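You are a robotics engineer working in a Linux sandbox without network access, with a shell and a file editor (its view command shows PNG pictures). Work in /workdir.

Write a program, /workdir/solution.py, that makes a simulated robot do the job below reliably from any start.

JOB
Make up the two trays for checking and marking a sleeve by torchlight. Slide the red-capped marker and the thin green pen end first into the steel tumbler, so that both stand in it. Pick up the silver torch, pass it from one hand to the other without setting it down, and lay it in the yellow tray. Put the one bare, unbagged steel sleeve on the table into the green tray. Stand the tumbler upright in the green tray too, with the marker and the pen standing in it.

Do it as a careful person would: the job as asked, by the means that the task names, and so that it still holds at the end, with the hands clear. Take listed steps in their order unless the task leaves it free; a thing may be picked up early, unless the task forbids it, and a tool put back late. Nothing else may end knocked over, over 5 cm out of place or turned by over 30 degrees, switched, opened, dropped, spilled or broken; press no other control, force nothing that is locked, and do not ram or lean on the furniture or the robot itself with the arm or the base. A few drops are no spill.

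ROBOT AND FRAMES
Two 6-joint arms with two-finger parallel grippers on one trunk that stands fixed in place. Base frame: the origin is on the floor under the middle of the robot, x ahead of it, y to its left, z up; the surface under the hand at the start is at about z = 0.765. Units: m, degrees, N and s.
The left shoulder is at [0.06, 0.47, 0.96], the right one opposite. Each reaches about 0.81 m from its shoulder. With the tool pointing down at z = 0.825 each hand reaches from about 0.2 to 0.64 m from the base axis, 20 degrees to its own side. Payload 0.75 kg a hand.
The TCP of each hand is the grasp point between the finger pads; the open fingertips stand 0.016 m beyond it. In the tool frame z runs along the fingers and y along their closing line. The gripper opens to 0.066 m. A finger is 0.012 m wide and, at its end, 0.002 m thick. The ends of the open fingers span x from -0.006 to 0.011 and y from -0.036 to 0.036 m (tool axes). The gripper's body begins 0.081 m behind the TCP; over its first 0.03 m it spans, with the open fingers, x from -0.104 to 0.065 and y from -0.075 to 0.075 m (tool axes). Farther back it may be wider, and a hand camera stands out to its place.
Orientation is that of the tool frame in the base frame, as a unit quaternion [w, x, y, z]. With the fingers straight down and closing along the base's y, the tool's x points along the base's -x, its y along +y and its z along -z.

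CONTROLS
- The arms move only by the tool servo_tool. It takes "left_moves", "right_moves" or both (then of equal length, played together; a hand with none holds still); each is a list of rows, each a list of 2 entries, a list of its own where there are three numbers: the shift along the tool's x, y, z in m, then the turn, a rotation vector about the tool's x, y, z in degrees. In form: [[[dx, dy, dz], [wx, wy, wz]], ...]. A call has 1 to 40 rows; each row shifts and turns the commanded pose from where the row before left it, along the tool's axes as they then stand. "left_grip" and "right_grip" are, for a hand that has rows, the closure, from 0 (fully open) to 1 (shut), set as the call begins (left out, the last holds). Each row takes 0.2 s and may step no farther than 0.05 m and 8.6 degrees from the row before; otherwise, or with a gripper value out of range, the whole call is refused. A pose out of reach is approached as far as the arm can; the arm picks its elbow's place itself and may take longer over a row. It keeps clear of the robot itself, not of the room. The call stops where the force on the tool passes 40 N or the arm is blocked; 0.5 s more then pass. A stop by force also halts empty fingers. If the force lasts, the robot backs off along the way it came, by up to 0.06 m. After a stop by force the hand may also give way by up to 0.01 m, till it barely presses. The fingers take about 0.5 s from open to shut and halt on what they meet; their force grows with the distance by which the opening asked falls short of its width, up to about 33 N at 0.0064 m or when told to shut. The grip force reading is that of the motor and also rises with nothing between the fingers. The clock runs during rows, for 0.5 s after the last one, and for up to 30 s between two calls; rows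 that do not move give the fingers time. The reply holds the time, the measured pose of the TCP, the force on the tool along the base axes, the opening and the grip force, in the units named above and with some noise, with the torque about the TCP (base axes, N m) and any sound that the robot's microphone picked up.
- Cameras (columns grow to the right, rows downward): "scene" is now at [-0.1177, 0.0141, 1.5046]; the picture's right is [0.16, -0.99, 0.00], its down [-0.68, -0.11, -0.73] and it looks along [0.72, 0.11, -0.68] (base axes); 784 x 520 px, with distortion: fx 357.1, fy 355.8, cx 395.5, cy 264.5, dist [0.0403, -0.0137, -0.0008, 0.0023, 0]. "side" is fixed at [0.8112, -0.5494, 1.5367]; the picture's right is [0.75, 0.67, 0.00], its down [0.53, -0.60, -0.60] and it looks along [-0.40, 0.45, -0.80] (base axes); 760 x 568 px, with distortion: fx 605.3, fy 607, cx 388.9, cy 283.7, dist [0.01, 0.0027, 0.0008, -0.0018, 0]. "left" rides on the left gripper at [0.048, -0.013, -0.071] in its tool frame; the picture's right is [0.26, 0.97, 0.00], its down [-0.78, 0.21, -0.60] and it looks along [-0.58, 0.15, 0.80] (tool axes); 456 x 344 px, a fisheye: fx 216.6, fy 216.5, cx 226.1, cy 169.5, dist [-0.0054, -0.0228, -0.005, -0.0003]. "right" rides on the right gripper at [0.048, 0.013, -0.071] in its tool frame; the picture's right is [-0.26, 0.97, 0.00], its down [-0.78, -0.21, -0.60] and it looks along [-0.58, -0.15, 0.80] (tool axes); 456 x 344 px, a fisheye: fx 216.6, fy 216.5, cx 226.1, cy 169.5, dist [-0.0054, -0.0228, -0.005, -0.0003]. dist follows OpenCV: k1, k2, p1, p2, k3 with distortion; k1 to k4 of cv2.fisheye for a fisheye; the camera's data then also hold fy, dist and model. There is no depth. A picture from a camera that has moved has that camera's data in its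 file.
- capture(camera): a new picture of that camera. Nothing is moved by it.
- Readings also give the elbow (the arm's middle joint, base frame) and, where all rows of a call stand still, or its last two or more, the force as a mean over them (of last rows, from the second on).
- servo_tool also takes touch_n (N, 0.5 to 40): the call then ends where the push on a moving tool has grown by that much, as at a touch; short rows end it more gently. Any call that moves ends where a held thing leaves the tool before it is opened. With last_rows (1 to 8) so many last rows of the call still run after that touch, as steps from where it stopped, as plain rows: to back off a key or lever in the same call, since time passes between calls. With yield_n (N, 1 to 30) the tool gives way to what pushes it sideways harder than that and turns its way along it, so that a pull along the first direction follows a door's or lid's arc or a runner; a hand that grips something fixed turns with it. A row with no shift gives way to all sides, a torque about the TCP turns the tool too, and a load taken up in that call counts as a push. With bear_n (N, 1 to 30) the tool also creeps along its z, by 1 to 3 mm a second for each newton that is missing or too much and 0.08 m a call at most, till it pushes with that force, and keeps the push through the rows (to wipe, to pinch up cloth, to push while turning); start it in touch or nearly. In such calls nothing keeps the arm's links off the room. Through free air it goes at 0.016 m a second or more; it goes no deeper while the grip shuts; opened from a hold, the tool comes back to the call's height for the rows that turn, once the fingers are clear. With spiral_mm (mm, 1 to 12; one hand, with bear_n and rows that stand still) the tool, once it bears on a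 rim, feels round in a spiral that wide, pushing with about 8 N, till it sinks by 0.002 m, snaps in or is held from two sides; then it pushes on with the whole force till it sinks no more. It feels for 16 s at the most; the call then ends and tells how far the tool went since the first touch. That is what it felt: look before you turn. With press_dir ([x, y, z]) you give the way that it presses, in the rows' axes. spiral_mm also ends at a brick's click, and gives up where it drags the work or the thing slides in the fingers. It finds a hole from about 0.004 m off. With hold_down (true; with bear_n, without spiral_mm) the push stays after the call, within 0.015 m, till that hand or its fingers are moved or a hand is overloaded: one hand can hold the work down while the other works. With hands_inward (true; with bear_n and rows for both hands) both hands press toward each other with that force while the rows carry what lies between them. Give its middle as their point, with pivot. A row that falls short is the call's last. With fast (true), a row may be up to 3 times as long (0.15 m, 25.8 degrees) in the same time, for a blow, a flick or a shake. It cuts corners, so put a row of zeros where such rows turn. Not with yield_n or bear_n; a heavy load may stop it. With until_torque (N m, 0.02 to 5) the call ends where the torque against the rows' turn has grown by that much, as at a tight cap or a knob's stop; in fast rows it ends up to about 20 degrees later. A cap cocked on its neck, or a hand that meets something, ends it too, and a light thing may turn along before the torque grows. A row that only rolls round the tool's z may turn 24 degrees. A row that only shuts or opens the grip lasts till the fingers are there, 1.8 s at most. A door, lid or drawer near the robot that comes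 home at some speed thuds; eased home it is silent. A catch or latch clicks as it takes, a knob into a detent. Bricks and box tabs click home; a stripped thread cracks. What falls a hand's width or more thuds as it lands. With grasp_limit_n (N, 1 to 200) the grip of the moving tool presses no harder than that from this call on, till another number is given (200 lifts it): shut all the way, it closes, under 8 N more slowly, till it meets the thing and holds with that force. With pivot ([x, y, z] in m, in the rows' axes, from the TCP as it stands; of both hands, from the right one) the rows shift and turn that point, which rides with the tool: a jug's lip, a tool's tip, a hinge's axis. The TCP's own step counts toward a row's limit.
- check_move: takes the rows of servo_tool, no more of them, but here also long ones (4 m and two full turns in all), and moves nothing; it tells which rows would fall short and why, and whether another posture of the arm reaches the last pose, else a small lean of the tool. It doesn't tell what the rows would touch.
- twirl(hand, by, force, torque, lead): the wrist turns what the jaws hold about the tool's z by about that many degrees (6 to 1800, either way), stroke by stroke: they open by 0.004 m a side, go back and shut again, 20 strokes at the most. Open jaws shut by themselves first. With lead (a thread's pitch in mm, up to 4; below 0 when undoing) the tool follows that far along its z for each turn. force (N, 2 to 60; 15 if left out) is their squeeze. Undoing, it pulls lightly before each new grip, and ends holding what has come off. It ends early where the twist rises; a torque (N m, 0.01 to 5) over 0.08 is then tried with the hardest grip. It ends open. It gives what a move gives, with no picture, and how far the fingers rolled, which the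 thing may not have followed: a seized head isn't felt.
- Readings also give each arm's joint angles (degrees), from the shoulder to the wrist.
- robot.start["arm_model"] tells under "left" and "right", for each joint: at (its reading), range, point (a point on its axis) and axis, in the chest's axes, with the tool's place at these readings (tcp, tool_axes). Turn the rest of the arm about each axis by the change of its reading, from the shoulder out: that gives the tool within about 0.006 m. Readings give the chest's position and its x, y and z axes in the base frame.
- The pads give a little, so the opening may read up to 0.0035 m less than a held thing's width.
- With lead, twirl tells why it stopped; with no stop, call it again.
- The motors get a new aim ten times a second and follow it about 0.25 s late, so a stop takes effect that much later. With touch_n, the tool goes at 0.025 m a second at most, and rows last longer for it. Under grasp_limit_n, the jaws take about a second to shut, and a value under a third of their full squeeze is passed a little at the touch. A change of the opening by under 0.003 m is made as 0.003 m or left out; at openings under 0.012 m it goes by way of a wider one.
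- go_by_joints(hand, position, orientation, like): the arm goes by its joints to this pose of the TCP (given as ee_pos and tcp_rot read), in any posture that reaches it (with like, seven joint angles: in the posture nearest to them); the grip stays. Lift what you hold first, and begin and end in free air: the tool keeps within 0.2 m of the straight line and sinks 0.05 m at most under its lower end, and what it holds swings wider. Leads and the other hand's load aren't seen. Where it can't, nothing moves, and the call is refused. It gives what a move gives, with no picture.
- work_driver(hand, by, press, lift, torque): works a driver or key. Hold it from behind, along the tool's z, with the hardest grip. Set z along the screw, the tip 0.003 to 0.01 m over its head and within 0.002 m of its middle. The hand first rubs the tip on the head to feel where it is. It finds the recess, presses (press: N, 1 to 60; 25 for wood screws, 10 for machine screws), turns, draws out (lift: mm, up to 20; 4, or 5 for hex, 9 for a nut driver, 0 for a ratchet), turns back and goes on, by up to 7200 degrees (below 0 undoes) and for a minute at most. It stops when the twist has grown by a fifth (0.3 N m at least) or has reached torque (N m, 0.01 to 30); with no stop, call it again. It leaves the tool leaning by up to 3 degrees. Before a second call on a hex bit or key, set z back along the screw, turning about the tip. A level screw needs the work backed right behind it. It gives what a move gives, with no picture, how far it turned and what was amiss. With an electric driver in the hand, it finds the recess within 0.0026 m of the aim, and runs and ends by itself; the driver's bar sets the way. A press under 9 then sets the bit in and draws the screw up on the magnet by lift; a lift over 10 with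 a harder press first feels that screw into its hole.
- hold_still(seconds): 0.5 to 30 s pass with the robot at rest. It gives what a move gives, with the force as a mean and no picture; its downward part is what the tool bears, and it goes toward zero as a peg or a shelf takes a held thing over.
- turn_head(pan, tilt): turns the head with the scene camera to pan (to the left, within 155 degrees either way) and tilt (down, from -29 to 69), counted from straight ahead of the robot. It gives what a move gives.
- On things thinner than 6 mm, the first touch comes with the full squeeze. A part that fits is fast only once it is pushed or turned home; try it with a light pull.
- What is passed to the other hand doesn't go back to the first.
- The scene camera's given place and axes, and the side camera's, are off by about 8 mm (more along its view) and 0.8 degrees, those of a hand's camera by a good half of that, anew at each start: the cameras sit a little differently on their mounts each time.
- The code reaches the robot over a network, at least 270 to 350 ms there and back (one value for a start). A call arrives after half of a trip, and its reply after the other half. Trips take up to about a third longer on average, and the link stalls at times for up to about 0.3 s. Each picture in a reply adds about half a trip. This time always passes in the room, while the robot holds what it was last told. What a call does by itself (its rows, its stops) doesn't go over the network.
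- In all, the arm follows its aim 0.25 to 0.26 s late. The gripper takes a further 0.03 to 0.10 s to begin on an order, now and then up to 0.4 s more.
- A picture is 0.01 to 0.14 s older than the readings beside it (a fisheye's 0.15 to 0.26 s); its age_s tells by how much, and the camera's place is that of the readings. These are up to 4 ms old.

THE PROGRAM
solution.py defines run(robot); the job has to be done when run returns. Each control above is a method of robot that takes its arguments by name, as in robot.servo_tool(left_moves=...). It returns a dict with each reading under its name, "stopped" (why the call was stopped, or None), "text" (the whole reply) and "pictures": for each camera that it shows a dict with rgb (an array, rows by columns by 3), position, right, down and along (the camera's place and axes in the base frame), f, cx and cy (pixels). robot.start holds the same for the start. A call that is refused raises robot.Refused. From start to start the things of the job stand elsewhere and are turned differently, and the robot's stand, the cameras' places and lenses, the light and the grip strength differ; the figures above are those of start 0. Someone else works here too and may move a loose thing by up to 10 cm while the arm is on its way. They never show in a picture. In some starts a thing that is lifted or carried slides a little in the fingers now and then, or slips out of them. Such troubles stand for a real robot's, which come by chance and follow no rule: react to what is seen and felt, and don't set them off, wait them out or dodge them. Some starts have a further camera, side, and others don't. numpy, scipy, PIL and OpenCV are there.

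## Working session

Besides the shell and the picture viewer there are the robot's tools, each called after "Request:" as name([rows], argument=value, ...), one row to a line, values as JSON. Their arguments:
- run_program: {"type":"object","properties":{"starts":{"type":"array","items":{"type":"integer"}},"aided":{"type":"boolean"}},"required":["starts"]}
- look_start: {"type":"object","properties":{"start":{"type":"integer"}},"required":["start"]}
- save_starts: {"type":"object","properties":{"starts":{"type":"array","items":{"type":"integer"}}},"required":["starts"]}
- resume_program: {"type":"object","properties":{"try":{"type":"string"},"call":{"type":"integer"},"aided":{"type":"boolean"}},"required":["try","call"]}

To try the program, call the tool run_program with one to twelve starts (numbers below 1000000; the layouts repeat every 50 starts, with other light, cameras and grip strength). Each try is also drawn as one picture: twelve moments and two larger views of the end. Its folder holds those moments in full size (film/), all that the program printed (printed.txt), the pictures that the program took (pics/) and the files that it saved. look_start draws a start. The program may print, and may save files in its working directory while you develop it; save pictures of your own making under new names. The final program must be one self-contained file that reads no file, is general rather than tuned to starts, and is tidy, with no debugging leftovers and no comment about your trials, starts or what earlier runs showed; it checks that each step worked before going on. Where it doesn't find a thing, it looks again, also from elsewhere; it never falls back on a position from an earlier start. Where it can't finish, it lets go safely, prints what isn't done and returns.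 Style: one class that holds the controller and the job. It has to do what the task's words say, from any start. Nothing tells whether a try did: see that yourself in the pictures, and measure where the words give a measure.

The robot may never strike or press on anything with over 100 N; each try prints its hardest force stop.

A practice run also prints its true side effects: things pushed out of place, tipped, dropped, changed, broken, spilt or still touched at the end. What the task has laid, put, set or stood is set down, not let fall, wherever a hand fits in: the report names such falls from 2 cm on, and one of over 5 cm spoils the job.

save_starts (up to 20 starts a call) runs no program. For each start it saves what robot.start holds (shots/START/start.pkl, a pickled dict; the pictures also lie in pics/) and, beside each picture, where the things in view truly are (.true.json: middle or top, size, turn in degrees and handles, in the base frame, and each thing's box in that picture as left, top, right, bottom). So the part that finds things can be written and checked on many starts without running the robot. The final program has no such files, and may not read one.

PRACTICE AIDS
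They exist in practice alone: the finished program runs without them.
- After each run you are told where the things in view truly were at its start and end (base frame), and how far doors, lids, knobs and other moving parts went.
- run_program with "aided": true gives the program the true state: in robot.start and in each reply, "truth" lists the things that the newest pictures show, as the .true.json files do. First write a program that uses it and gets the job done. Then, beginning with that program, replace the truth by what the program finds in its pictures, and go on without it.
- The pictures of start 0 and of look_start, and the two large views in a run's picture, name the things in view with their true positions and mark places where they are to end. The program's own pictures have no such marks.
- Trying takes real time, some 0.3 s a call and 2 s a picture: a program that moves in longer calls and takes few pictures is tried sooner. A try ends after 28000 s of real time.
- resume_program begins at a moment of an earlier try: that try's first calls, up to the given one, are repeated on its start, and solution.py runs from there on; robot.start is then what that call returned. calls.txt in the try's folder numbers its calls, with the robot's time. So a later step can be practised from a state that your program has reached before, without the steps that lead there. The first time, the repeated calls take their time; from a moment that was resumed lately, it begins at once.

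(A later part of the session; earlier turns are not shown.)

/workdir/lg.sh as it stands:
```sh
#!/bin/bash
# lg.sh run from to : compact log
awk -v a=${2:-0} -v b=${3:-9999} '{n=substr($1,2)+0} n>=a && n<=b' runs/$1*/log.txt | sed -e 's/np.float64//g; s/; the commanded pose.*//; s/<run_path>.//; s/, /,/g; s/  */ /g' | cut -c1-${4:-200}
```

```bash
cd /workdir; for s in 100 115 118; do echo == $s; grep -h "tumbler.*held\|GONE? green\|RECOVER" runs/025_start$s/log.txt | sed 's/, /,/g; s/  */ /g' | cut -c1-150 | tail -12; done
```

```text
== 100
[107] GONE? green tray False 0.38 [(0.53,1.4),(0.5,2.4),(0.87,1.0)] seat moved [0.4,0.0,-0.3] [-0.4,1.7,0.2]
[126] tumbler ok [(0.58,0.55,2.3),(0.6,0.53,1.1)] est-true [0.6,-3.5,1.4] tilt 1 held [63.8,-17.5,61.9] axis [-0.673,-0.163,-0.722]
[129] tumbler ok [(0.65,0.59,2.2),(0.7,0.5,1.5)] est-true [1.2,-3.4,-0.5] tilt 2 held [63.8,-17.3,63.8] axis [-0.666,-0.164,-0.728]
[148] tumbler ok [(0.38,0.62,1.2),(0.34,0.52,2.6)] est-true [2.5,1.0,-2.0] tilt 1 held [18.1,-23.5,83.8] axis [-0.184,-0.099,-0.978]
[150] tumbler ok [(0.52,0.62,1.3),(0.33,0.51,2.7)] est-true [3.2,1.3,-1.6] tilt 1 held [18.4,-23.6,83.7] axis [-0.186,-0.098,-0.978]
[152] tumbler ok [(0.37,0.62,1.1),(0.41,0.51,2.8)] est-true [1.4,1.8,-1.0] tilt 10 held [18.6,-23.6,84.8] axis [-0.19,-0.1,-0.977]
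[154] GONE? green tray True 0.72 [(0.34,1.3),(0.39,2.6)] seat moved [0.0,0.0,0.0] [0.0,0.0,0.0]
[154] RECOVER the tumbler is not seen in the fingers
[158] tumbler ok [(0.52,0.63,1.1),(0.48,0.6,2.2)] est-true [0.2,3.1,1.5] tilt 11 held [18.4,-23.0,84.1] axis [-0.181,-0.106,-0.978]
[160] GONE? green tray False 0.42 [(0.5,1.0),(0.46,2.3),(0.86,0.6)] seat moved [-0.6,-0.1,0.2] [0.0,-0.3,-0.0]
== 115
[32] RECOVER the left hand finds no grasp of the pen
[121] GONE? green tray False 0.41 [(0.59,1.2),(0.6,0.8),(0.9,1.2)] seat moved [-0.1,1.4,1.6] [-1.0,0.8,0.0]
[139] tumbler ok [(0.34,0.56,1.8),(0.55,0.58,2.3)] est-true [-1.6,4.0,-12.7] tilt 0 held [87.2,-21.6,58.4] axis [-0.861,-0.096,-0.5]
[139] RECOVER the tumbler does not sit in the left hand as planned
[154] tumbler ok [(0.52,0.35,2.9),(0.44,0.51,1.1)] est-true [0.4,5.4,9.7] tilt 2 held [60.3,-21.7,55.2] axis [-0.685,-0.121,-0.719]
[157] tumbler ok [(0.51,0.57,2.1),(0.56,0.51,1.0)] est-true [2.4,4.5,1.0] tilt 2 held [61.2,-20.3,64.7] axis [-0.628,-0.128,-0.767]
[159] tumbler ok [(0.39,0.57,1.9),(0.68,0.53,2.4)] est-true [1.7,5.7,21.6] tilt 21 held [53.7,-21.6,50.0] axis [-0.642,-0.119,-0.757]
[161] GONE? green tray True 0.39 [(0.34,1.9),(0.4,1.1)] seat moved [0.0,0.0,0.0] [0.0,0.0,0.0]
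[161] RECOVER the tumbler is not seen in the fingers
[165] tumbler ok [(0.56,0.57,2.6),(0.55,0.57,1.0)] est-true [1.7,4.4,0.7] tilt 0 held [63.6,-20.0,67.0] axis [-0.636,-0.122,-0.762]
[167] GONE? green tray False 0.23 [(0.72,2.2),(0.7,1.0)] seat moved [-0.2,0.0,0.2] [-0.4,-0.3,0.0]
== 118
[114] GONE? green tray False 0.34 [(0.73,1.0),(0.74,0.5),(0.87,0.6)] seat moved [-0.0,0.3,0.7] [-0.7,0.0,0.1]
[133] tumbler ok [(0.69,0.56,2.6),(0.61,0.53,1.2)] est-true [2.5,3.6,-0.7] tilt 1 held [64.4,-20.5,65.5] axis [-0.653,-0.117,-0.748]
[136] tumbler ok [(0.71,0.56,2.6),(0.6,0.53,0.7)] est-true [2.0,4.1,-0.8] tilt 1 held [64.5,-20.2,65.6] axis [-0.653,-0.119,-0.748]
[138] tumbler ok [(0.75,0.56,2.7),(0.72,0.53,1.4)] est-true [0.8,0.4,-0.5] tilt 20 held [64.4,-19.9,65.8] axis [-0.654,-0.121,-0.747]
[140] tumbler ok [(0.7,0.57,2.5),(0.62,0.53,1.9)] est-true [0.9,0.5,0.7] tilt 17 held [60.6,-20.4,69.6] axis [-0.611,-0.123,-0.782]
[140] RECOVER the left hand does not see the tumbler and the green tray as it expects
[144] tumbler ok [(0.65,0.57,3.1),(0.59,0.59,1.2)] est-true [4.6,4.5,-0.7] tilt 1 held [57.9,-20.3,72.4] axis [-0.584,-0.121,-0.803]
[146] GONE? green tray False 0.23 [(0.72,3.0),(0.73,1.1)] seat moved [-0.4,-0.1,-0.1] [-0.2,-0.4,-0.1]
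```

```bash
cd /workdir; ./lg.sh 025_start120 62 96 185 | grep -v "tray ok\|tray MISS\|sleeve\|marker\|pen \|tumbler"; ls runs/025_start120/o0[678]*
```

```text
[62] slide left [0.394,0.214,0.821] err [3.2,-1.2,0.7] [-0.3,-0.3,0.1] q [-38.0,26.0,102.0,2.0,51.0,15.0] F [4.0,-1.8,5.8] w 0.0521 0.1
[63] slide left [0.395,0.212,0.786] err [-1.8,-0.8,-1.3] [0.3,-0.0,0.3] q [-39.0,30.0,103.0,3.0,46.0,14.0] F [4.4,-2.9,4.5] w 0.0521 0.0
[63] pressed left [0.395,0.212,0.786] err [-1.8,-0.8,-1.3] [0.3,-0.0,0.3] q [-39.0,30.0,103.0,3.0,46.0,14.0] F [4.4,-2.9,4.5] w 0.0521 0.0
[64] grip left 0 -> 0.0258 31.1 F [-2.4,3.1,4.1]
[65] LOOK left () d [-1.5,1.4,2.5] e [-3.1,0.2,-0.1]
[65] torch ok [(0.43,0.49,1.4),(0.46,0.47,0.7)] est-true [0.9,1.1,-0.7] tilt 0 held [16.6,0.1,-3.2] axis [-1.0,0.003,0.015]
[66] slide left [0.393,0.211,0.834] err [-1.9,1.0,-3.9] [0.4,0.7,-0.2] q [-39.0,25.0,102.0,3.0,53.0,14.0] F [-2.3,1.0,-11.7] w 0.0258 30.8
[67] LOOK left () d [-2.6,0.7,1.5] e [-3.4,0.4,-0.4]
[67] torch ok [(0.51,0.5,1.6),(0.57,0.47,0.7)] est-true [-0.2,1.6,-2.4] tilt 1 held [16.9,0.3,-3.5] axis [-1.0,0.01,0.019]
[69] travel left [0.343,-0.083,0.838] err [1.4,1.6,1.3] [0.4,-0.5,0.2] q [-53.0,45.0,88.0,-103.0,38.0,-144.0] F [-10.5,14.8,5.4] w 0.0258 30.9
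[70] LOOK left () d [18.1,9.5,3.2] e [-0.4,-1.9,3.4]
[70] torch ok [(0.41,0.49,1.2),(0.62,0.45,2.9)] est-true [-14.9,22.6,4.5] tilt 65 held [-2.5,-0.2,-23.7] axis [-0.893,0.011,0.449]
[70] plan_pick right torch yellow tray (8.14,'gap',0.042,'z',[-0.37,0.59,-0.72],'x',[-0.83,-0.55,-0.02])
[71] travel right [0.345,-0.131,0.901] err [3.4,-0.5,-4.8] [-0.2,0.7,-0.2] q [30.0,24.0,100.0,53.0,67.0,-27.0] F [-12.9,-9.0,2.5] w 0.0661 0.1
[72] LOOK right ('torch',) d [-8.9,-1.7,-7.6] e [-2.8,-1.9,3.8]
[72] torch MISS [(0.23,0.72,1.6)] est-true [-14.6,23.4,4.2] tilt 66 held [-2.5,-0.2,-23.7] axis [-0.893,0.011,0.449]
[73] travel right [0.385,-0.091,0.981] err [0.3,0.2,-0.6] [-0.1,-0.0,-0.2] q [33.0,43.0,52.0,47.0,105.0,-3.0] F [-25.0,-16.0,-3.9] w 0.0661 0.1
[74] LOOK right ('torch',) d [-7.6,1.0,-8.5] e [-3.7,-2.4,1.5]
[74] torch ok [(0.27,0.72,2.6)] est-true [-8.4,21.6,5.1] tilt 66 held [-2.5,-0.2,-23.7] axis [-0.893,0.011,0.449]
[74] plan_pick right torch yellow tray (7.58,'gap',0.042,'z',[-0.37,0.58,-0.73],'x',[-0.83,-0.55,-0.02])
[75] grip right 0.042 -> 0.0422 0.0 F [-7.9,-6.3,0.2]
[76] travel right [0.393,-0.096,0.907] err [1.6,0.9,3.5] [0.6,-0.2,0.0] q [31.0,33.0,82.0,51.0,72.0,-20.0] F [-7.4,-5.9,2.5] w 0.0422 0.0
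[77] slide right [0.38,-0.076,0.881] err [4.1,-4.9,2.0] [-0.1,-0.2,-0.4] q [33.0,35.0,84.0,51.0,68.0,-21.0] F [2.1,-5.2,9.2] w 0.0414 0.0
[78] slide right [0.367,-0.056,0.856] err [19.4,-15.3,5.5] [0.1,-0.9,-2.0] q [34.0,37.0,84.0,53.0,64.0,-22.0] F [2.6,-24.1,16.0] w 0.0403 0.1
[79] pressed right [0.367,-0.056,0.856] err [19.7,-15.1,5.0] [0.2,-0.9,-2.0] q [34.0,37.0,84.0,53.0,64.0,-22.0] F [-0.8,-8.4,9.7] w 0.0403 0.0
[79] RECOVER the right hand met something before the torch
[80] slide left [0.353,-0.075,0.94] err [-2.0,1.3,-127.5] [1.0,0.9,0.2] q [-53.0,48.0,88.0,-101.0,37.0,-147.0] F [-0.9,1.9,1.6] w 0.0258 31.1
[81] grip right 0.042 -> 0.0418 0.1 F [-1.8,-0.9,-1.1]
[82] slide right [0.403,-0.1,0.894] err [1.1,-1.9,2.8] [0.1,-0.1,-0.0] q [29.0,34.0,83.0,51.0,70.0,-21.0] F [-2.4,0.1,-9.4] w 0.0422 0.1
[84] travel left [0.28,0.47,1.06] err [-1.4,1.6,1.0] [-0.3,-0.7,0.1] q [-1.0,-26.0,115.0,4.0,92.0,-4.0] F [11.9,-1.6,3.6] w 0.0258 30.8
[85] travel right [0.28,-0.47,1.06] err [-2.1,1.6,5.4] [0.1,-0.8,0.2] q [-1.0,-27.0,115.0,4.0,91.0,-1.0] F [13.1,1.2,5.4] w 0.0422 0.0
[86] grip right 0.066 -> 0.0661 0.1 F [13.0,0.4,6.1]
[87] LOOK scene () d [-1.7,0.6,-11.5] e [0.4,-1.1,0.1]
[89] travel left [0.376,-0.095,0.83] err [-0.9,2.1,-8.6] [0.4,1.5,0.4] q [-72.0,50.0,83.0,118.0,36.0,144.0] F [-4.5,14.2,6.4] w 0.0258 31.0
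[90] LOOK left () d [10.5,11.7,-2.8] e [1.7,1.0,1.0]
[90] torch ok [(0.57,0.48,2.1),(0.56,0.51,0.8)] est-true [3.2,-2.0,-0.3] tilt 67 held [18.4,-0.4,-5.3] axis [-1.0,0.004,0.027]
[90] plan_pick right torch yellow tray (7.67,'gap',0.042,'z',[-0.27,0.73,-0.63],'x',[-0.75,-0.57,-0.33])
[91] travel right [0.36,-0.171,0.864] err [0.1,1.0,-2.4] [0.0,0.7,0.4] q [22.0,26.0,111.0,66.0,62.0,-63.0] F [-10.6,-5.4,4.4] w 0.0661 0.1
[92] LOOK right ('torch',) d [-12.9,1.5,-7.0] e [-2.3,-1.3,4.4]
[92] torch ok [(0.53,0.67,0.5)] est-true [3.0,-1.6,0.3] tilt 67 held [18.4,-0.4,-5.3] axis [-1.0,0.004,0.027]
[92] plan_pick right torch yellow tray (6.64,'gap',0.042,'z',[-0.27,0.72,-0.63],'x',[-0.75,-0.57,-0.33])
[93] slide right [0.352,-0.149,0.846] err [-0.1,0.3,-0.9] [-0.1,-0.4,0.1] q [25.0,27.0,112.0,69.0,57.0,-65.0] F [1.7,0.3,5.8] w 0.0422 0.0
[94] slide right [0.342,-0.124,0.824] err [-0.3,-0.8,1.3] [-0.2,0.4,-0.2] q [29.0,31.0,111.0,73.0,54.0,-66.0] F [-12.0,-7.9,6.2] w 0.0422 0.0
[94] pressed right [0.342,-0.124,0.824] err [-0.3,-0.8,1.3] [-0.2,0.4,-0.2] q [29.0,31.0,111.0,73.0,54.0,-66.0] F [-12.0,-7.9,6.2] w 0.0422 0.0
[95] grip right 0 -> 0.0277 30.9 F [-13.5,-7.8,5.2]
[96] grip left 0.066 -> 0.0657 0.1 F [0.0,0.6,2.3]
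runs/025_start120/o065_left.jpg
runs/025_start120/o067_left.jpg
runs/025_start120/o070_left.jpg
runs/025_start120/o072_right.jpg
runs/025_start120/o074_right.jpg
runs/025_start120/o087_scene.jpg
```

```bash
cd /workdir && wc -l src/*.py && cat src/e_job.py | sed -n 1,520p
```

```text
    94 src/a_base.py
   204 src/b_shapes.py
   226 src/c_vision.py
   214 src/d_arms.py
  1016 src/e_job.py
    86 src/z_dev.py
  1840 total


# --------------------------------------------------------------------- job

GOALS = {"marker": "tumbler", "pen": "tumbler", "torch": "yellow tray", "sleeve": "green tray", "tumbler": "green tray"}
MIDDLE, ANYWHERE, OTHER_HAND = "middle of the table", "nearest free place", "other hand"
STEPS_A_THING = 20
PARKED = {hand: pose(SHOULDER[hand] + (0.22, 0, 0.10), DOWN) for hand in HANDS}
HEAD_VIEWS = ((0, 48), (-25, 52), (25, 52))
WORK_X, WORK_Y, STORE_X = (0.285, 0.76), (-0.8, 0.8), 0.67
PLATFORM_X, PLATFORM_Z = 0.18, 0.84
# Standard deviations of twists: the error of the head's camera; that of a hand at its usual place,
# which comes from offsets of the joints; the rest of it, which wanders with the posture.
HEAD_ERROR = np.r_[0.008, 0.008, 0.008, [1.0 * DEG] * 3]
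HAND_ERROR = np.r_[0.0022, 0.0022, 0.0022, [2.8 * DEG] * 3]
HAND_DRIFT = np.r_[0.003, 0.003, 0.003, [0.7 * DEG] * 3]
MOUNT_ERROR = np.r_[0.0045, 0.0035, 0.0045, [0.4 * DEG] * 3]
MODEL_ERROR = np.r_[0.001, 0.001, 0.001, [1.2 * DEG] * 3]


class Setback(Exception):
    """A move or a step did not work; it may on another go."""


class Job:
    """The controller of both arms, what it knows of the table, and the steps of the job."""

    def __init__(self, robot):
        self.robot, self.reading = robot, robot.start
        self.lag = {hand: (LAG_RISING + LAG_FALLING) / 2 for hand in HANDS}
        self.mount, self.last_posture = {}, {hand: self.posture(hand) for hand in HANDS}
        # The filter's state: the head's error twist, each arm's joint offsets and error twist,
        # and each thing's x, y and yaw.
        doubts = {"scene": np.diag(HEAD_ERROR), **dict.fromkeys(SHAPES, np.eye(3))}
        for hand in HANDS:
            usual = sway(hand, joints(hand, pose(SHOULDER[hand] + (0.43, 0, -0.01), DOWN)))
            doubts[hand] = block_diag(np.linalg.solve(usual, np.diag(HAND_ERROR)), np.diag(HAND_DRIFT))
        ends = np.cumsum([len(doubt) for doubt in doubts.values()])
        self.part = {name: np.arange(end - len(doubts[name]), end) for name, end in zip(doubts, ends)}
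        self.state = np.zeros(ends[-1])
        self.cov = block_diag(*(doubt @ doubt.T for doubt in doubts.values()))
        self.resting = set()    # things whose place on the table or in a tray is known
        self.held = {}          # thing: its hand, its pose in the tool's frame, the opening that frees it, its goals
        self.standing = {}      # pen: its pose in the tumbler's frame
        self.evidence = {name: np.zeros(len(STANCES[name])) for name in PENS}
        self.blocked = {name: [] for name in GOALS}    # places on a thing where the fingers met something else
        self.missed = {name: [] for name in SHAPES}    # places where a close look did not find a thing
        self.relayed, self.checked = set(), set()      # things set down half way; things seen at their goal
        self.regrasped = set()                         # things let go again because they sat badly in the fingers
        self.tipped, self.torch_taker = False, None

    # ------------------------------------------------------- what is where

    def read_pose(self, hand):
        w, *xyz = self.reading[f"{hand}_tcp_rot"]
        return pose(self.reading[f"{hand}_ee_pos"], Rotation.from_quat([*xyz, w]).as_matrix())

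    def posture(self, hand):
        return joints(hand, self.read_pose(hand))

    def reached(self, hand, angles):
        """Where the tool truly is when the joints read these angles, as far as the errors are known."""
        offsets, twist = self.state[self.part[hand]].reshape(2, 6)
        return twisted(forward(hand, angles + offsets), twist)

    def angles(self, hand, poses):
        """The readings of the joints at which the tool truly has these poses."""
        offsets, twist = self.state[self.part[hand]].reshape(2, 6)
        return joints(hand, twisted(poses, -twist)) - offsets

    def tool(self, hand):
        return self.reached(hand, self.posture(hand))

    def opening(self, hand):
        return self.reading[f"{hand}_grip_width"]

    def load(self, hand):
        return next((name for name, hold in self.held.items() if hold.hand == hand), None)

    def is_tipped(self, name):
        return name == "tumbler" and self.tipped

    def form(self, name):
        return TIPPED_TUMBLER if self.is_tipped(name) else SHAPES[name]

    def known(self):
        placed = {*self.resting, *self.held}
        return [name for name in SHAPES if name in placed or name in self.standing and "tumbler" in placed]

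    def tray_under(self, point):
        return next((tray for tray in TRAYS if tray in self.resting
                     and (abs(carry(inverse(self.pose_of(tray)), point[None])[0, :2]) < TRAY_FOOT).all()), None)

    def pose_of(self, name):
        if name in self.held:
            return self.tool(self.held[name].hand) @ self.held[name].pose
        if name in self.standing:
            return self.pose_of("tumbler") @ self.standing[name]
        x, y, yaw = self.state[self.part[name]]
        raised = name not in TRAYS and self.tray_under(vec(x, y, TABLE)) is not None
        return resting(self.form(name), x, y, yaw, TABLE + TRAY_FLOOR * raised)

    def skin(self, name):
        """Points on a thing and on all that stands in it, in its own frame."""
        contents = [carry(at, SHAPES[pen].skin) for pen, at in self.standing.items() if name == "tumbler"]
        return np.vstack([SHAPES[name].skin, *contents])

    def note_resting(self, name, at, doubt):
        """Start a thing's place afresh, within doubt metres of that pose."""
        if name == "tumbler":
            self.tipped = bool(at[2, 2] < 0.5)
            self.standing = {} if self.tipped else self.standing
        part, heading = self.part[name], at[:2, 2 if self.form(name).period == 360 else 0]
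        self.state[part] = *at[:2, 3], np.arctan2(heading[1], heading[0])
        self.cov[part], self.cov[:, part] = 0, 0
        self.cov[part, part] = np.array([doubt, doubt, 10 * doubt]) ** 2
        self.resting.add(name)

    def note_dropped(self, hand):
        """What the hand held has slipped out: it is expected under where it was."""
        name = self.load(hand)
        if name:
            self.note_resting(name, self.pose_of(name), 0.005)
            del self.held[name]
            self.stir()

    def note_missed(self, name):
        """A close look has not found a thing at its place."""
        if name in self.resting:
            self.missed[name].append(self.pose_of(name)[:3, 3])
            self.resting.remove(name)

    def is_in(self, name, goal):
        """Whether all of a thing that is lower than the rim of that tray or tumbler is inside it."""
        skin = carry(inverse(self.pose_of(goal)) @ self.pose_of(name), SHAPES[name].skin)
        low = skin[skin[:, 2] < SHAPES[goal].walls[-1, 0] - 0.01, :2]
        return bool(np.all(abs(low) < np.add(TRAY_RIM, 0.003) if goal in TRAYS else np.hypot(*low.T) < 0.042))

    def is_done(self, name):
        goal = GOALS[name]
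        if name in PENS:
            return name in self.standing
        if self.is_tipped(name) or not ({name, goal} <= self.resting and self.is_in(name, goal)):
            return False
        if name == "sleeve":
            leaves_room = abs((inverse(self.pose_of(goal)) @ self.pose_of(name))[0, 3]) > 0.02
            return leaves_room or self.is_done("tumbler")
        return name != "torch" or self.torch_taker is not None

    # ------------------------------------------------------------- looking

    def calibrate(self, hand):
        """Find how the hand's camera sits on its mount from where it sees the open fingers."""
        view = analyse(self.robot.start["pictures"][hand])
        view.pose = inverse(self.read_pose(hand)) @ view.pose
        fingers = fit(view, OPEN_FINGERS, np.eye(4), np.diag(MOUNT_ERROR))
        self.mount[hand] = inverse(fingers.pose) @ view.pose if fingers.score > 0.6 else view.pose

    def drift(self, hand):
        """Forget as much of a hand's error twist as its arm has moved."""
        posture, part = self.posture(hand), self.part[hand][6:]
        kept = np.exp(-0.005 - np.linalg.norm((posture - self.last_posture[hand]) * (1, 1, 1, 0.5, 0.5, 0.3)) / 3)
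        self.state[part] *= kept
        self.cov[part] *= kept
        self.cov[:, part] *= kept
        self.cov[part, part] += (1 - kept ** 2) * HAND_DRIFT ** 2
        self.last_posture[hand] = posture

    def aim(self, view):
        """Give the view its camera's pose, as far as the errors are known."""
        if view.camera in HANDS:
            view.pose = self.tool(view.camera) @ self.mount[view.camera]
        else:
            view.pose = twisted(camera_pose(view.lens), self.state[self.part["scene"]])

    def link(self, view, carrier, point):
        """The twist of a point that rides with the head or a hand, for each change of the filter's state."""
        link, part = np.zeros((6, len(self.state))), self.part[carrier]
        link[:, part[-6:]] = np.eye(6)
        if carrier in HANDS:
            link[:, part[:6]] = sway(carrier, self.posture(carrier) + self.state[part[:6]])
        origin = self.tool(carrier) if carrier in HANDS else view.pose
        link[:3] += np.cross(link[3:].T, point - origin[:3, 3]).T
        return link

    def uncover(self, view, name, searching=False):
        """Mark the part of the view in which neither hands nor nearer things hide this thing.
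        A search leaves out all other things but the trays; that for the green pen, the green tray too."""
        def away(thing):
            return np.linalg.norm(carry(self.pose_of(thing), SHAPES[thing].skin).mean(0) - view.pose[:3, 3])

        placed = {*self.resting, *self.held}
        view.free = view.clear.copy()
        for thing in placed - {name, *TRAYS}:
            if searching or away(thing) < away(name) + 0.1 * (name in TRAYS):
                hide(view, carry(self.pose_of(thing), self.skin(thing) if thing in self.held else SHAPES[thing].skin))
        if searching and name in self.standing:
            hide(view, carry(self.pose_of("tumbler"), np.vstack([0.06 * circle(12) + z * UP for z in (0.1, 0.145)])))
        if name == "pen" and name not in self.held and "green tray" in placed:
            hide(view, carry(self.pose_of("green tray"), SHAPES["green tray"].skin))

    def take_view(self, camera):
        view = analyse(self.robot.capture(camera=camera)["pictures"][camera])
        view.camera = camera
        for hand in HANDS:
            self.drift(hand)
        self.aim(view)
        for hand in HANDS:
            for side, sections in itertools.product((-1, 1), (np.s_[:32], np.s_[28:])):
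                hide(view, carry(self.tool(hand), finger_points(side, self.opening(hand))[sections]))
            if hand != camera:
                hide(view, carry(self.tool(hand), HAND_BODY))
        view.clear = view.free
        return view

    def sight(self, view, name, leeway=1.0, least=0.5):
        """Fit a thing near its known place, at rest or in the other hand, and let the filter learn from it."""
        at, form, hold = self.pose_of(name), self.form(name), self.held.get(name)
        link = -self.link(view, view.camera, at[:3, 3])
        if hold:
            link += self.link(view, hold.hand, at[:3, 3])
        else:
            link[[0, 1, 5], self.part[name]] = 1
        depth = 0.012 * (at[:3, 3] - view.pose[:3, 3])
        doubt = link @ self.cov @ link.T + np.diag(((2.5 if hold else 1) * MODEL_ERROR) ** 2)
        doubt[:3, :3] += np.outer(depth, depth)
        found = fit(view, form, at, leeway * np.linalg.cholesky(doubt).T, 0.25 if hold else least)
        if found.score < form.sure or found.strain > 4.5:
            return False
        gain = self.cov @ link.T @ np.linalg.inv(np.eye(6) + found.info @ doubt)
        self.state += gain @ found.pull
        self.cov -= gain @ found.info @ link @ self.cov
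        self.cov = (self.cov + self.cov.T) / 2
        self.aim(view)
        return True

    def best_fit(self, view, name, form):
        """The best sure fit of a shape on the table, as far as the view shows it well, or only around the
        thing's known place; or None. The steel things beyond STORE_X are stock."""
        step, farthest = 0.008 + 0.004 * (name in TRAYS), STORE_X if name in ("sleeve", "tumbler") else WORK_X[1]
        x, y = grid(np.arange(WORK_X[0], farthest, step), np.arange(*WORK_Y, step))
        points = vec(x, y, TABLE + 0.012)
        near = np.linalg.norm(points - view.pose[:3, 3], axis=1) < (0.42 if view.camera in HANDS else 1.3)
        if name in self.resting:
            near &= np.linalg.norm((points - self.pose_of(name)[:3, 3])[:, :2], axis=1) < 0.13
        near &= promising(view, form, points)
        yaws = np.arange(0, form.period, 12) * DEG if form.period else self.state[self.part[name][2:]]
        place, yaw = grid(np.flatnonzero(near), yaws)
        least = 0.85 if name == "tumbler" else 0.65
        fits = search(view, form, resting(form, x[place], y[place], yaw), step, least) if near.any() else []
        for found, missed in itertools.product(fits, self.missed[name]):
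            found.score -= 0.08 * (np.linalg.norm(found.pose[:3, 3] - missed) < 0.035)
        fits = [found for found in fits
                if found.share > least - 0.1 and found.score > form.sure and found.pose[0, 3] > WORK_X[0]]
        return max(fits, key=lambda found: found.score, default=None)

    def discover(self, view, name):
        """Search the view for a thing. A tumbler that does not stand near its known place may lie there."""
        self.uncover(view, name, searching=True)
        found = self.best_fit(view, name, SHAPES[name] if name == "tumbler" and self.standing else SHAPES[name].sought)
        if not found and name == "tumbler" and name in self.resting and (self.tipped or view.camera not in HANDS):
            found = self.best_fit(view, name, TIPPED_TUMBLER.sought)
        if not found:
            return False
        self.standing.pop(name, None)
        self.note_resting(name, found.pose, 0.02)
        return self.sight(view, name, 0.1)

    def fit_held(self, view, name, seat, play, least):
        """Fit a held thing near that seat in the tool's frame, with that play about the tool's origin."""
        tool = self.tool(self.held[name].hand)
        spread = np.kron(np.eye(2), tool[:3, :3].T) * np.reshape(play, (6, 1))
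        spread[:, :3] += np.cross(spread[:, 3:], tool[:3, :3] @ seat[:3, 3])
        found = fit(view, self.form(name), tool @ seat, spread, least)
        return Record(seat=inverse(tool) @ found.pose, score=found.score * (found.strain < 4.5), strain=found.strain)

    def sight_held(self, view, name):
        """Fit a thing in the fingers. It may have slid or swung there; if by much, that has to show clearly."""
        hold, least = self.held[name], max(0.9 * self.share(view, name), 0.25)
        settled, slipped = (self.fit_held(view, name, hold.seat, play, least) for play in hold.grasps.play)
        slipped.score -= 0.08 + 0.015 * slipped.strain ** 2
        found = max(settled, slipped, key=lambda found: found.score)
        hold.seen = found.score > (0.32 if name == "torch" else self.form(name).sure)
        if hold.seen:
            hold.pose = found.seat
        return hold.seen

    def has_swung(self, name):
        """Look with the head whether a rod has swung about the pads, too far for the camera of its hand."""
        hold, view = self.held[name], self.take_view("scene")
        seats = pose(0 * UP, about_y(np.arange(10) * 36 * DEG)) @ hold.seat
        fits = [self.fit_held(view, name, seat, SWING_PLAY, 0.7) for seat in seats]
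        found = max(fits, key=lambda found: found.score)
        swung = found.score > max(fits[0].score + 0.05, SHAPES[name].sought.sure)
        if swung:
            hold.pose = found.seat
        return swung

    def sight_standing(self, view, name):
        """Weigh the stances of a pen in the tumbler, by what shows above the rim and through the mouth.
        Gives whether the pen shows there."""
        tumbler = self.pose_of("tumbler")
        points, places, votes = stripe_votes(view, name, tumbler @ STANCES[name])
        points, eye = carry(inverse(tumbler), points), carry(inverse(tumbler), view.pose[None, :3, 3])[0]
        part = (TUMBLER_HEIGHT - points[..., 2:]) / np.maximum(eye[2] - points[..., 2:], 1e-3)
        shown = (part[..., 0] < 0) | (np.linalg.norm((points + part * (eye - points))[..., :2], axis=-1) < 0.033)
        view.free = view.clear.copy()
        if name == "pen" and "marker" in self.standing:
            hide(view, carry(self.pose_of("marker"), SHAPES["marker"].skin), 1)
        score = (votes * shown * sample(view.free, places)).sum(1)
        stands = score.max() > STANDS[name] * (0.6 if name in self.standing else 1)
        if stands or name in self.standing:
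            self.evidence[name] = np.maximum(self.evidence[name] - self.evidence[name].max(), -2.5) + score
            upturned = STANCES[name][:, 2, 2] * self.standing.get(name, 0 * DOWN)[2, 2] < 0
            self.standing[name] = STANCES[name][(self.evidence[name] - 4 * upturned).argmax()]
        return stands

    def stir(self):
        """The pens in the tumbler may have been moved: earlier views count for little."""
        self.evidence = {name: 0.3 * evidence for name, evidence in self.evidence.items()}

    def look(self, camera, *wanted):
        """Take a picture and better the places of all that it shows. Gives the names of what is seen."""
        view, seen, missing = self.take_view(camera), set(), []
        for name, hold in self.held.items():
            self.uncover(view, name)
            if self.sight_held(view, name) if hold.hand == camera else name in wanted and self.sight(view, name):
                seen.add(name)
        for name in SHAPES:
            if name in self.resting:
                if name in wanted:
                    self.cov[self.part[name], self.part[name]] += np.array([0.003, 0.003, 0.03]) ** 2
                self.uncover(view, name)
                share = self.share(view, name)
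                if share > 0.35 and self.sight(view, name):
                    seen.add(name)
                elif share > 0.8 or name in wanted:
                    missing.append(name)
            elif name in wanted and name not in (*self.held, *PENS):
                missing.append(name)
        seen.update([name for name in missing if self.discover(view, name)])
        for name in PENS:
            if name not in (*self.resting, *self.held):
                stands = "tumbler" in seen and not self.tipped and self.sight_standing(view, name)
                if name in wanted and self.discover(view, name) or stands:
                    seen.add(name)
        return seen

    def share(self, view, name):
        at = self.pose_of(name)
        if view.camera in HANDS and np.linalg.norm(at[:3, 3] - view.pose[:3, 3]) > 0.42:
            return 0
        return agreement(view, self.form(name), at[None])[1][0]

    def last_look(self, name, goal):
        """See once more how a thing sits in the fingers. Gives whether its goal is in place or out of sight."""
        view = self.take_view(self.held[name].hand)
        self.uncover(view, name)
        if not self.sight_held(view, name):
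            raise Setback(f"the {name} is not seen in the fingers")
        self.uncover(view, goal)
        return self.share(view, goal) < 0.25 or self.sight(view, goal, least=0.25)

    def inspect(self, hand, name, near, *also):
        """Look at a thing from a pose that differs from near no more than a good view needs, and
        from a second one if it or the things also wanted do not show. Gives the names of what is seen."""
        lens, load, steps = self.robot.start["pictures"][hand], self.load(hand), np.arange(-3, 4) * 0.04
        pitches = (-20, -10, 0, 10, 20) if load == "tumbler" else (-20, 0, 20, 40)
        x, y, z, pitch = grid(steps, steps, steps[1:-1], DEG * np.array(pitches))
        poses = shifted(near, vec(x, y, z)) @ pose(0 * UP, about_y(pitch))
        blank = Record(lens=lens, pose=self.mount[hand], free=lens_mask(lens))
        for side in (-1, 1):
            hide(blank, finger_points(side, self.opening(hand)), 8)
        if load:
            hide(blank, carry(self.held[load].pose, self.skin(load)), 8)
        eyes, at = poses @ self.mount[hand], self.pose_of(name)
        points, bearings = carry(inverse(eyes) @ at, self.skin(name)), unit((eyes - at)[:, :2, 3])
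        hidden = 1 - sample(blank.free, pixels(lens, points)).mean(1)
        far = np.maximum(np.linalg.norm(points.mean(1), axis=1) - 0.27, 0)
        arm = joint_cost(self.angles(hand, poses))
        costs = 8 * np.sqrt(x * x + y * y + z * z) + 1.2 * abs(pitch) + 10 * far
        costs += 0.3 * arm + IMPOSSIBLE * (arm > IMPOSSIBLE)
        if load and name in TRAYS:
            costs += 2 * hidden + 10 * np.maximum(hidden - 0.4, 0) + 15 * np.maximum(z, 0)
        else:
            costs += 6 * hidden
        seen = set()
        for _ in range(2):
            best, _ = cheapest(costs, lambda some: self.passing_cost(hand, poses[some]), 40)
            if best is None or {name, *also} <= seen:
                break
            self.travel(hand, poses[best])
            seen |= self.look(hand, name, *also)
            costs += 4 * (np.linalg.norm((poses - poses[best])[:, :3, 3], axis=1) < 0.09)
            costs += 2 * (bearings @ bearings[best] > 0.85)
        return seen

    def overlook(self, name):
        """Look down on the place of a thing with the nearer hand. Gives the names of what is seen."""
        place = self.pose_of(name)[:3, 3]
        hand = "left" if place[1] > 0 else "right"
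        x, y, _ = place - SHOULDER[hand]
        axes = about_z(np.arctan2(y, x))
        self.park(other(hand))
        near = pose(SHOULDER[hand] + axes @ (min(np.hypot(x, y) - 0.06, 0.46), 0, 0), axes @ DOWN)
        return self.inspect(hand, "tumbler" if name in self.standing else name, near, name)

    def look_round(self, names, pan, tilt):
        """Look with the head, past the parked hands. Gives the names of what is seen."""
        for hand in HANDS:
            self.park(hand)
        if np.abs(np.subtract(self.reading["head pan, tilt"], (pan, tilt))).max() > 1:
            self.reading = self.robot.turn_head(pan=pan, tilt=tilt)
            self.cov[self.part["scene"], self.part["scene"]] += (HEAD_ERROR / 2) ** 2
        return self.look("scene", *names)

    def locate(self, *names):
        """See where these things are: with the head; with a hand where they were; then all over
        the table with the head and the hands. Gives the set of those that are not found.
        While the tumbler lies tipped, pens are not sought: they may be in it."""
        lost = set(names) - self.look_round(names, *HEAD_VIEWS[0])
        lost -= {*PENS} if self.tipped else set()
        for name in self.known():
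            if name in lost:
                lost -= self.overlook(name)
        self.resting -= lost
        for pan, tilt in HEAD_VIEWS:
            if lost:
                lost -= self.look_round(lost, pan, tilt)
        for hand, swing in itertools.product(HANDS, (55, 25, -5)):
            if lost:
                self.park(other(hand))
                axes = about_z(swing * DEG * (1 if hand == "right" else -1))
                self.travel(hand, pose(SHOULDER[hand] + axes @ (0.38, 0, 0.05), axes @ DOWN))
                lost -= self.look(hand, *lost)
        return lost

    # -------------------------------------------------------------- moving

    def room(self, hand, points, skip):
        """The least distance from each set of points to the other hand and to the things not skipped."""
        room = np.full(points.shape[:-1], 0.05)
        low, high = points.reshape(-1, 3).min(0) - 0.16, points.reshape(-1, 3).max(0) + 0.16
        for name in self.known():
            at = self.pose_of(name)
            if name not in skip and not (name in self.standing and "tumbler" in skip) \
                    and (low < at[:3, 3]).all() and (at[:3, 3] < high).all():
                room = np.minimum(room, distance(name, at, points) + 0.004 * (name in self.standing))
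        partner = self.tool(other(hand))
        if (low - 0.1 < partner[:3, 3]).all() and (partner[:3, 3] < high + 0.1).all():
            tree = cKDTree(carry(partner, hand_points(self.opening(other(hand)))))
            room = np.minimum(room, tree.query(points, distance_upper_bound=0.06)[0] - 0.005)
        return room.min(-1)

    def hand_room(self, hand, poses, gap, skip=()):
        """The room around the hand at these poses; its fingertips may touch the table."""
        local = hand_points(gap)
        points = carry(poses, local)
        height = points[..., 2] - TABLE + np.maximum(0.013 - 0.6 * (TIP_Z - local[..., 2]), 0)
        platform = np.maximum(points[..., 0] - PLATFORM_X, points[..., 2] - PLATFORM_Z)
        room = np.minimum(self.room(hand, points, skip), np.minimum(height, platform).min(-1))
        for pen in self.standing if "tumbler" in {*self.known()} - {*skip} else ():
            room = np.minimum(room, body_distance(carry(inverse(poses) @ self.pose_of(pen), PEN_AXIS)).min(-1) - 0.004)
        return room

    def passing_cost(self, hand, poses):
        """The cost of bringing the hand, as it is and with its load, through these poses.
        Wherever pens might lean out of the tumbler, or the torch might swing, is better kept clear too."""
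        name, points = self.load(hand), carry(poses, hand_points(self.opening(hand)))
        room = self.hand_room(hand, poses, self.opening(hand), [name])
        if name:
            load = carry(poses @ self.held[name].pose, self.skin(name))
            room = np.minimum.reduce([room, self.room(hand, load, [name]), load[..., 2].min(-1) - TABLE])
            points = np.concatenate([points, load], -2)
        cost = pinch_cost(room, 0.03)
        if name == "torch":
            cost = cost + 0.25 * pinch_cost(self.room(hand, carry(poses, TORCH_SWING), [name]), 0.02)
        if self.standing and "tumbler" in self.resting:
            x, y, z = np.moveaxis(points - self.pose_of("tumbler")[:3, 3], -1, 0)
            cost = cost + 2 * np.clip(1 - np.maximum(np.hypot(x, y) - 0.052, z - 0.14).min(-1) / 0.015, 0, 1)
        return cost

    def reach_cost(self, hand, stations, load=None):
        """The cost for the arm of passing each row of tool poses in turn. The sleeve is heavy for a stretched arm."""
        angles = self.angles(hand, stations)
        burden = (load == "sleeve") * np.clip((64 - angles[..., 2] / DEG) / 3, 0, 4) ** 2
        return (joint_cost(angles) + burden).max(-1) + 2 * (np.diff(angles, axis=-2)[..., 3:] ** 2).sum((-1, -2))

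    def command(self, hand, aims, gap=None):
        """Send the rows that lead the commanded pose through these joint angles."""
        rows = np.stack(row_steps(forward(hand, aims)), 1).round(6).tolist()
        grip = {} if gap is None else {f"{hand}_grip": float(np.clip(1 - gap / WIDEST, 0, 1))}
        for first in range(0, len(rows), 40):
            try:
                self.reading = self.robot.servo_tool(**{f"{hand}_moves": rows[first:first + 40]}, **grip)
            except self.robot.Refused as refusal:
                raise Setback(f"a move of the {hand} hand was refused: {refusal}") from refusal
            if self.reading["stopped"]:
                self.lag[hand] = (LAG_RISING + LAG_FALLING) / 2
                if "left the tool" in self.reading["stopped"]:
                    self.note_dropped(hand)
                raise Setback(f"the {hand} hand was {self.reading['stopped']}")

    def set_grip(self, hand, gap):
        self.command(hand, np.tile(self.posture(hand), (2, 1)), gap)

    def follow(self, hand, via, pace, gap=None):
        """Move through these joint angles, easing in and out, by pace metres a row at most.
        Each joint's command leads it by its lag. Gives the last command."""
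        path = between(np.vstack([self.posture(hand), via]), np.linspace(0, 1, 300))
        aims = [path[0] - self.lag[hand]]
        for angles, step in zip(path[1:], np.diff(path, axis=0)):
            settled = np.where(step > 0, LAG_RISING, LAG_FALLING)
            self.lag[hand] = settled + (self.lag[hand] - settled) * np.exp(-abs(step) / (0.06 * DEG))
            aims.append(angles - self.lag[hand])
        shifts, turns = row_steps(forward(hand, np.array(aims)))
        rows = np.maximum(np.linalg.norm(shifts, axis=1) / pace, np.linalg.norm(turns, axis=1) / 7.5)
        marks = np.r_[0, np.cumsum(rows)]
        eased = marks[-1] * (1 - np.cos(np.linspace(0, np.pi, int(marks[-1] * np.pi / 2) + 3))) / 2
        self.command(hand, between(np.array(aims), eased, marks), gap)
```

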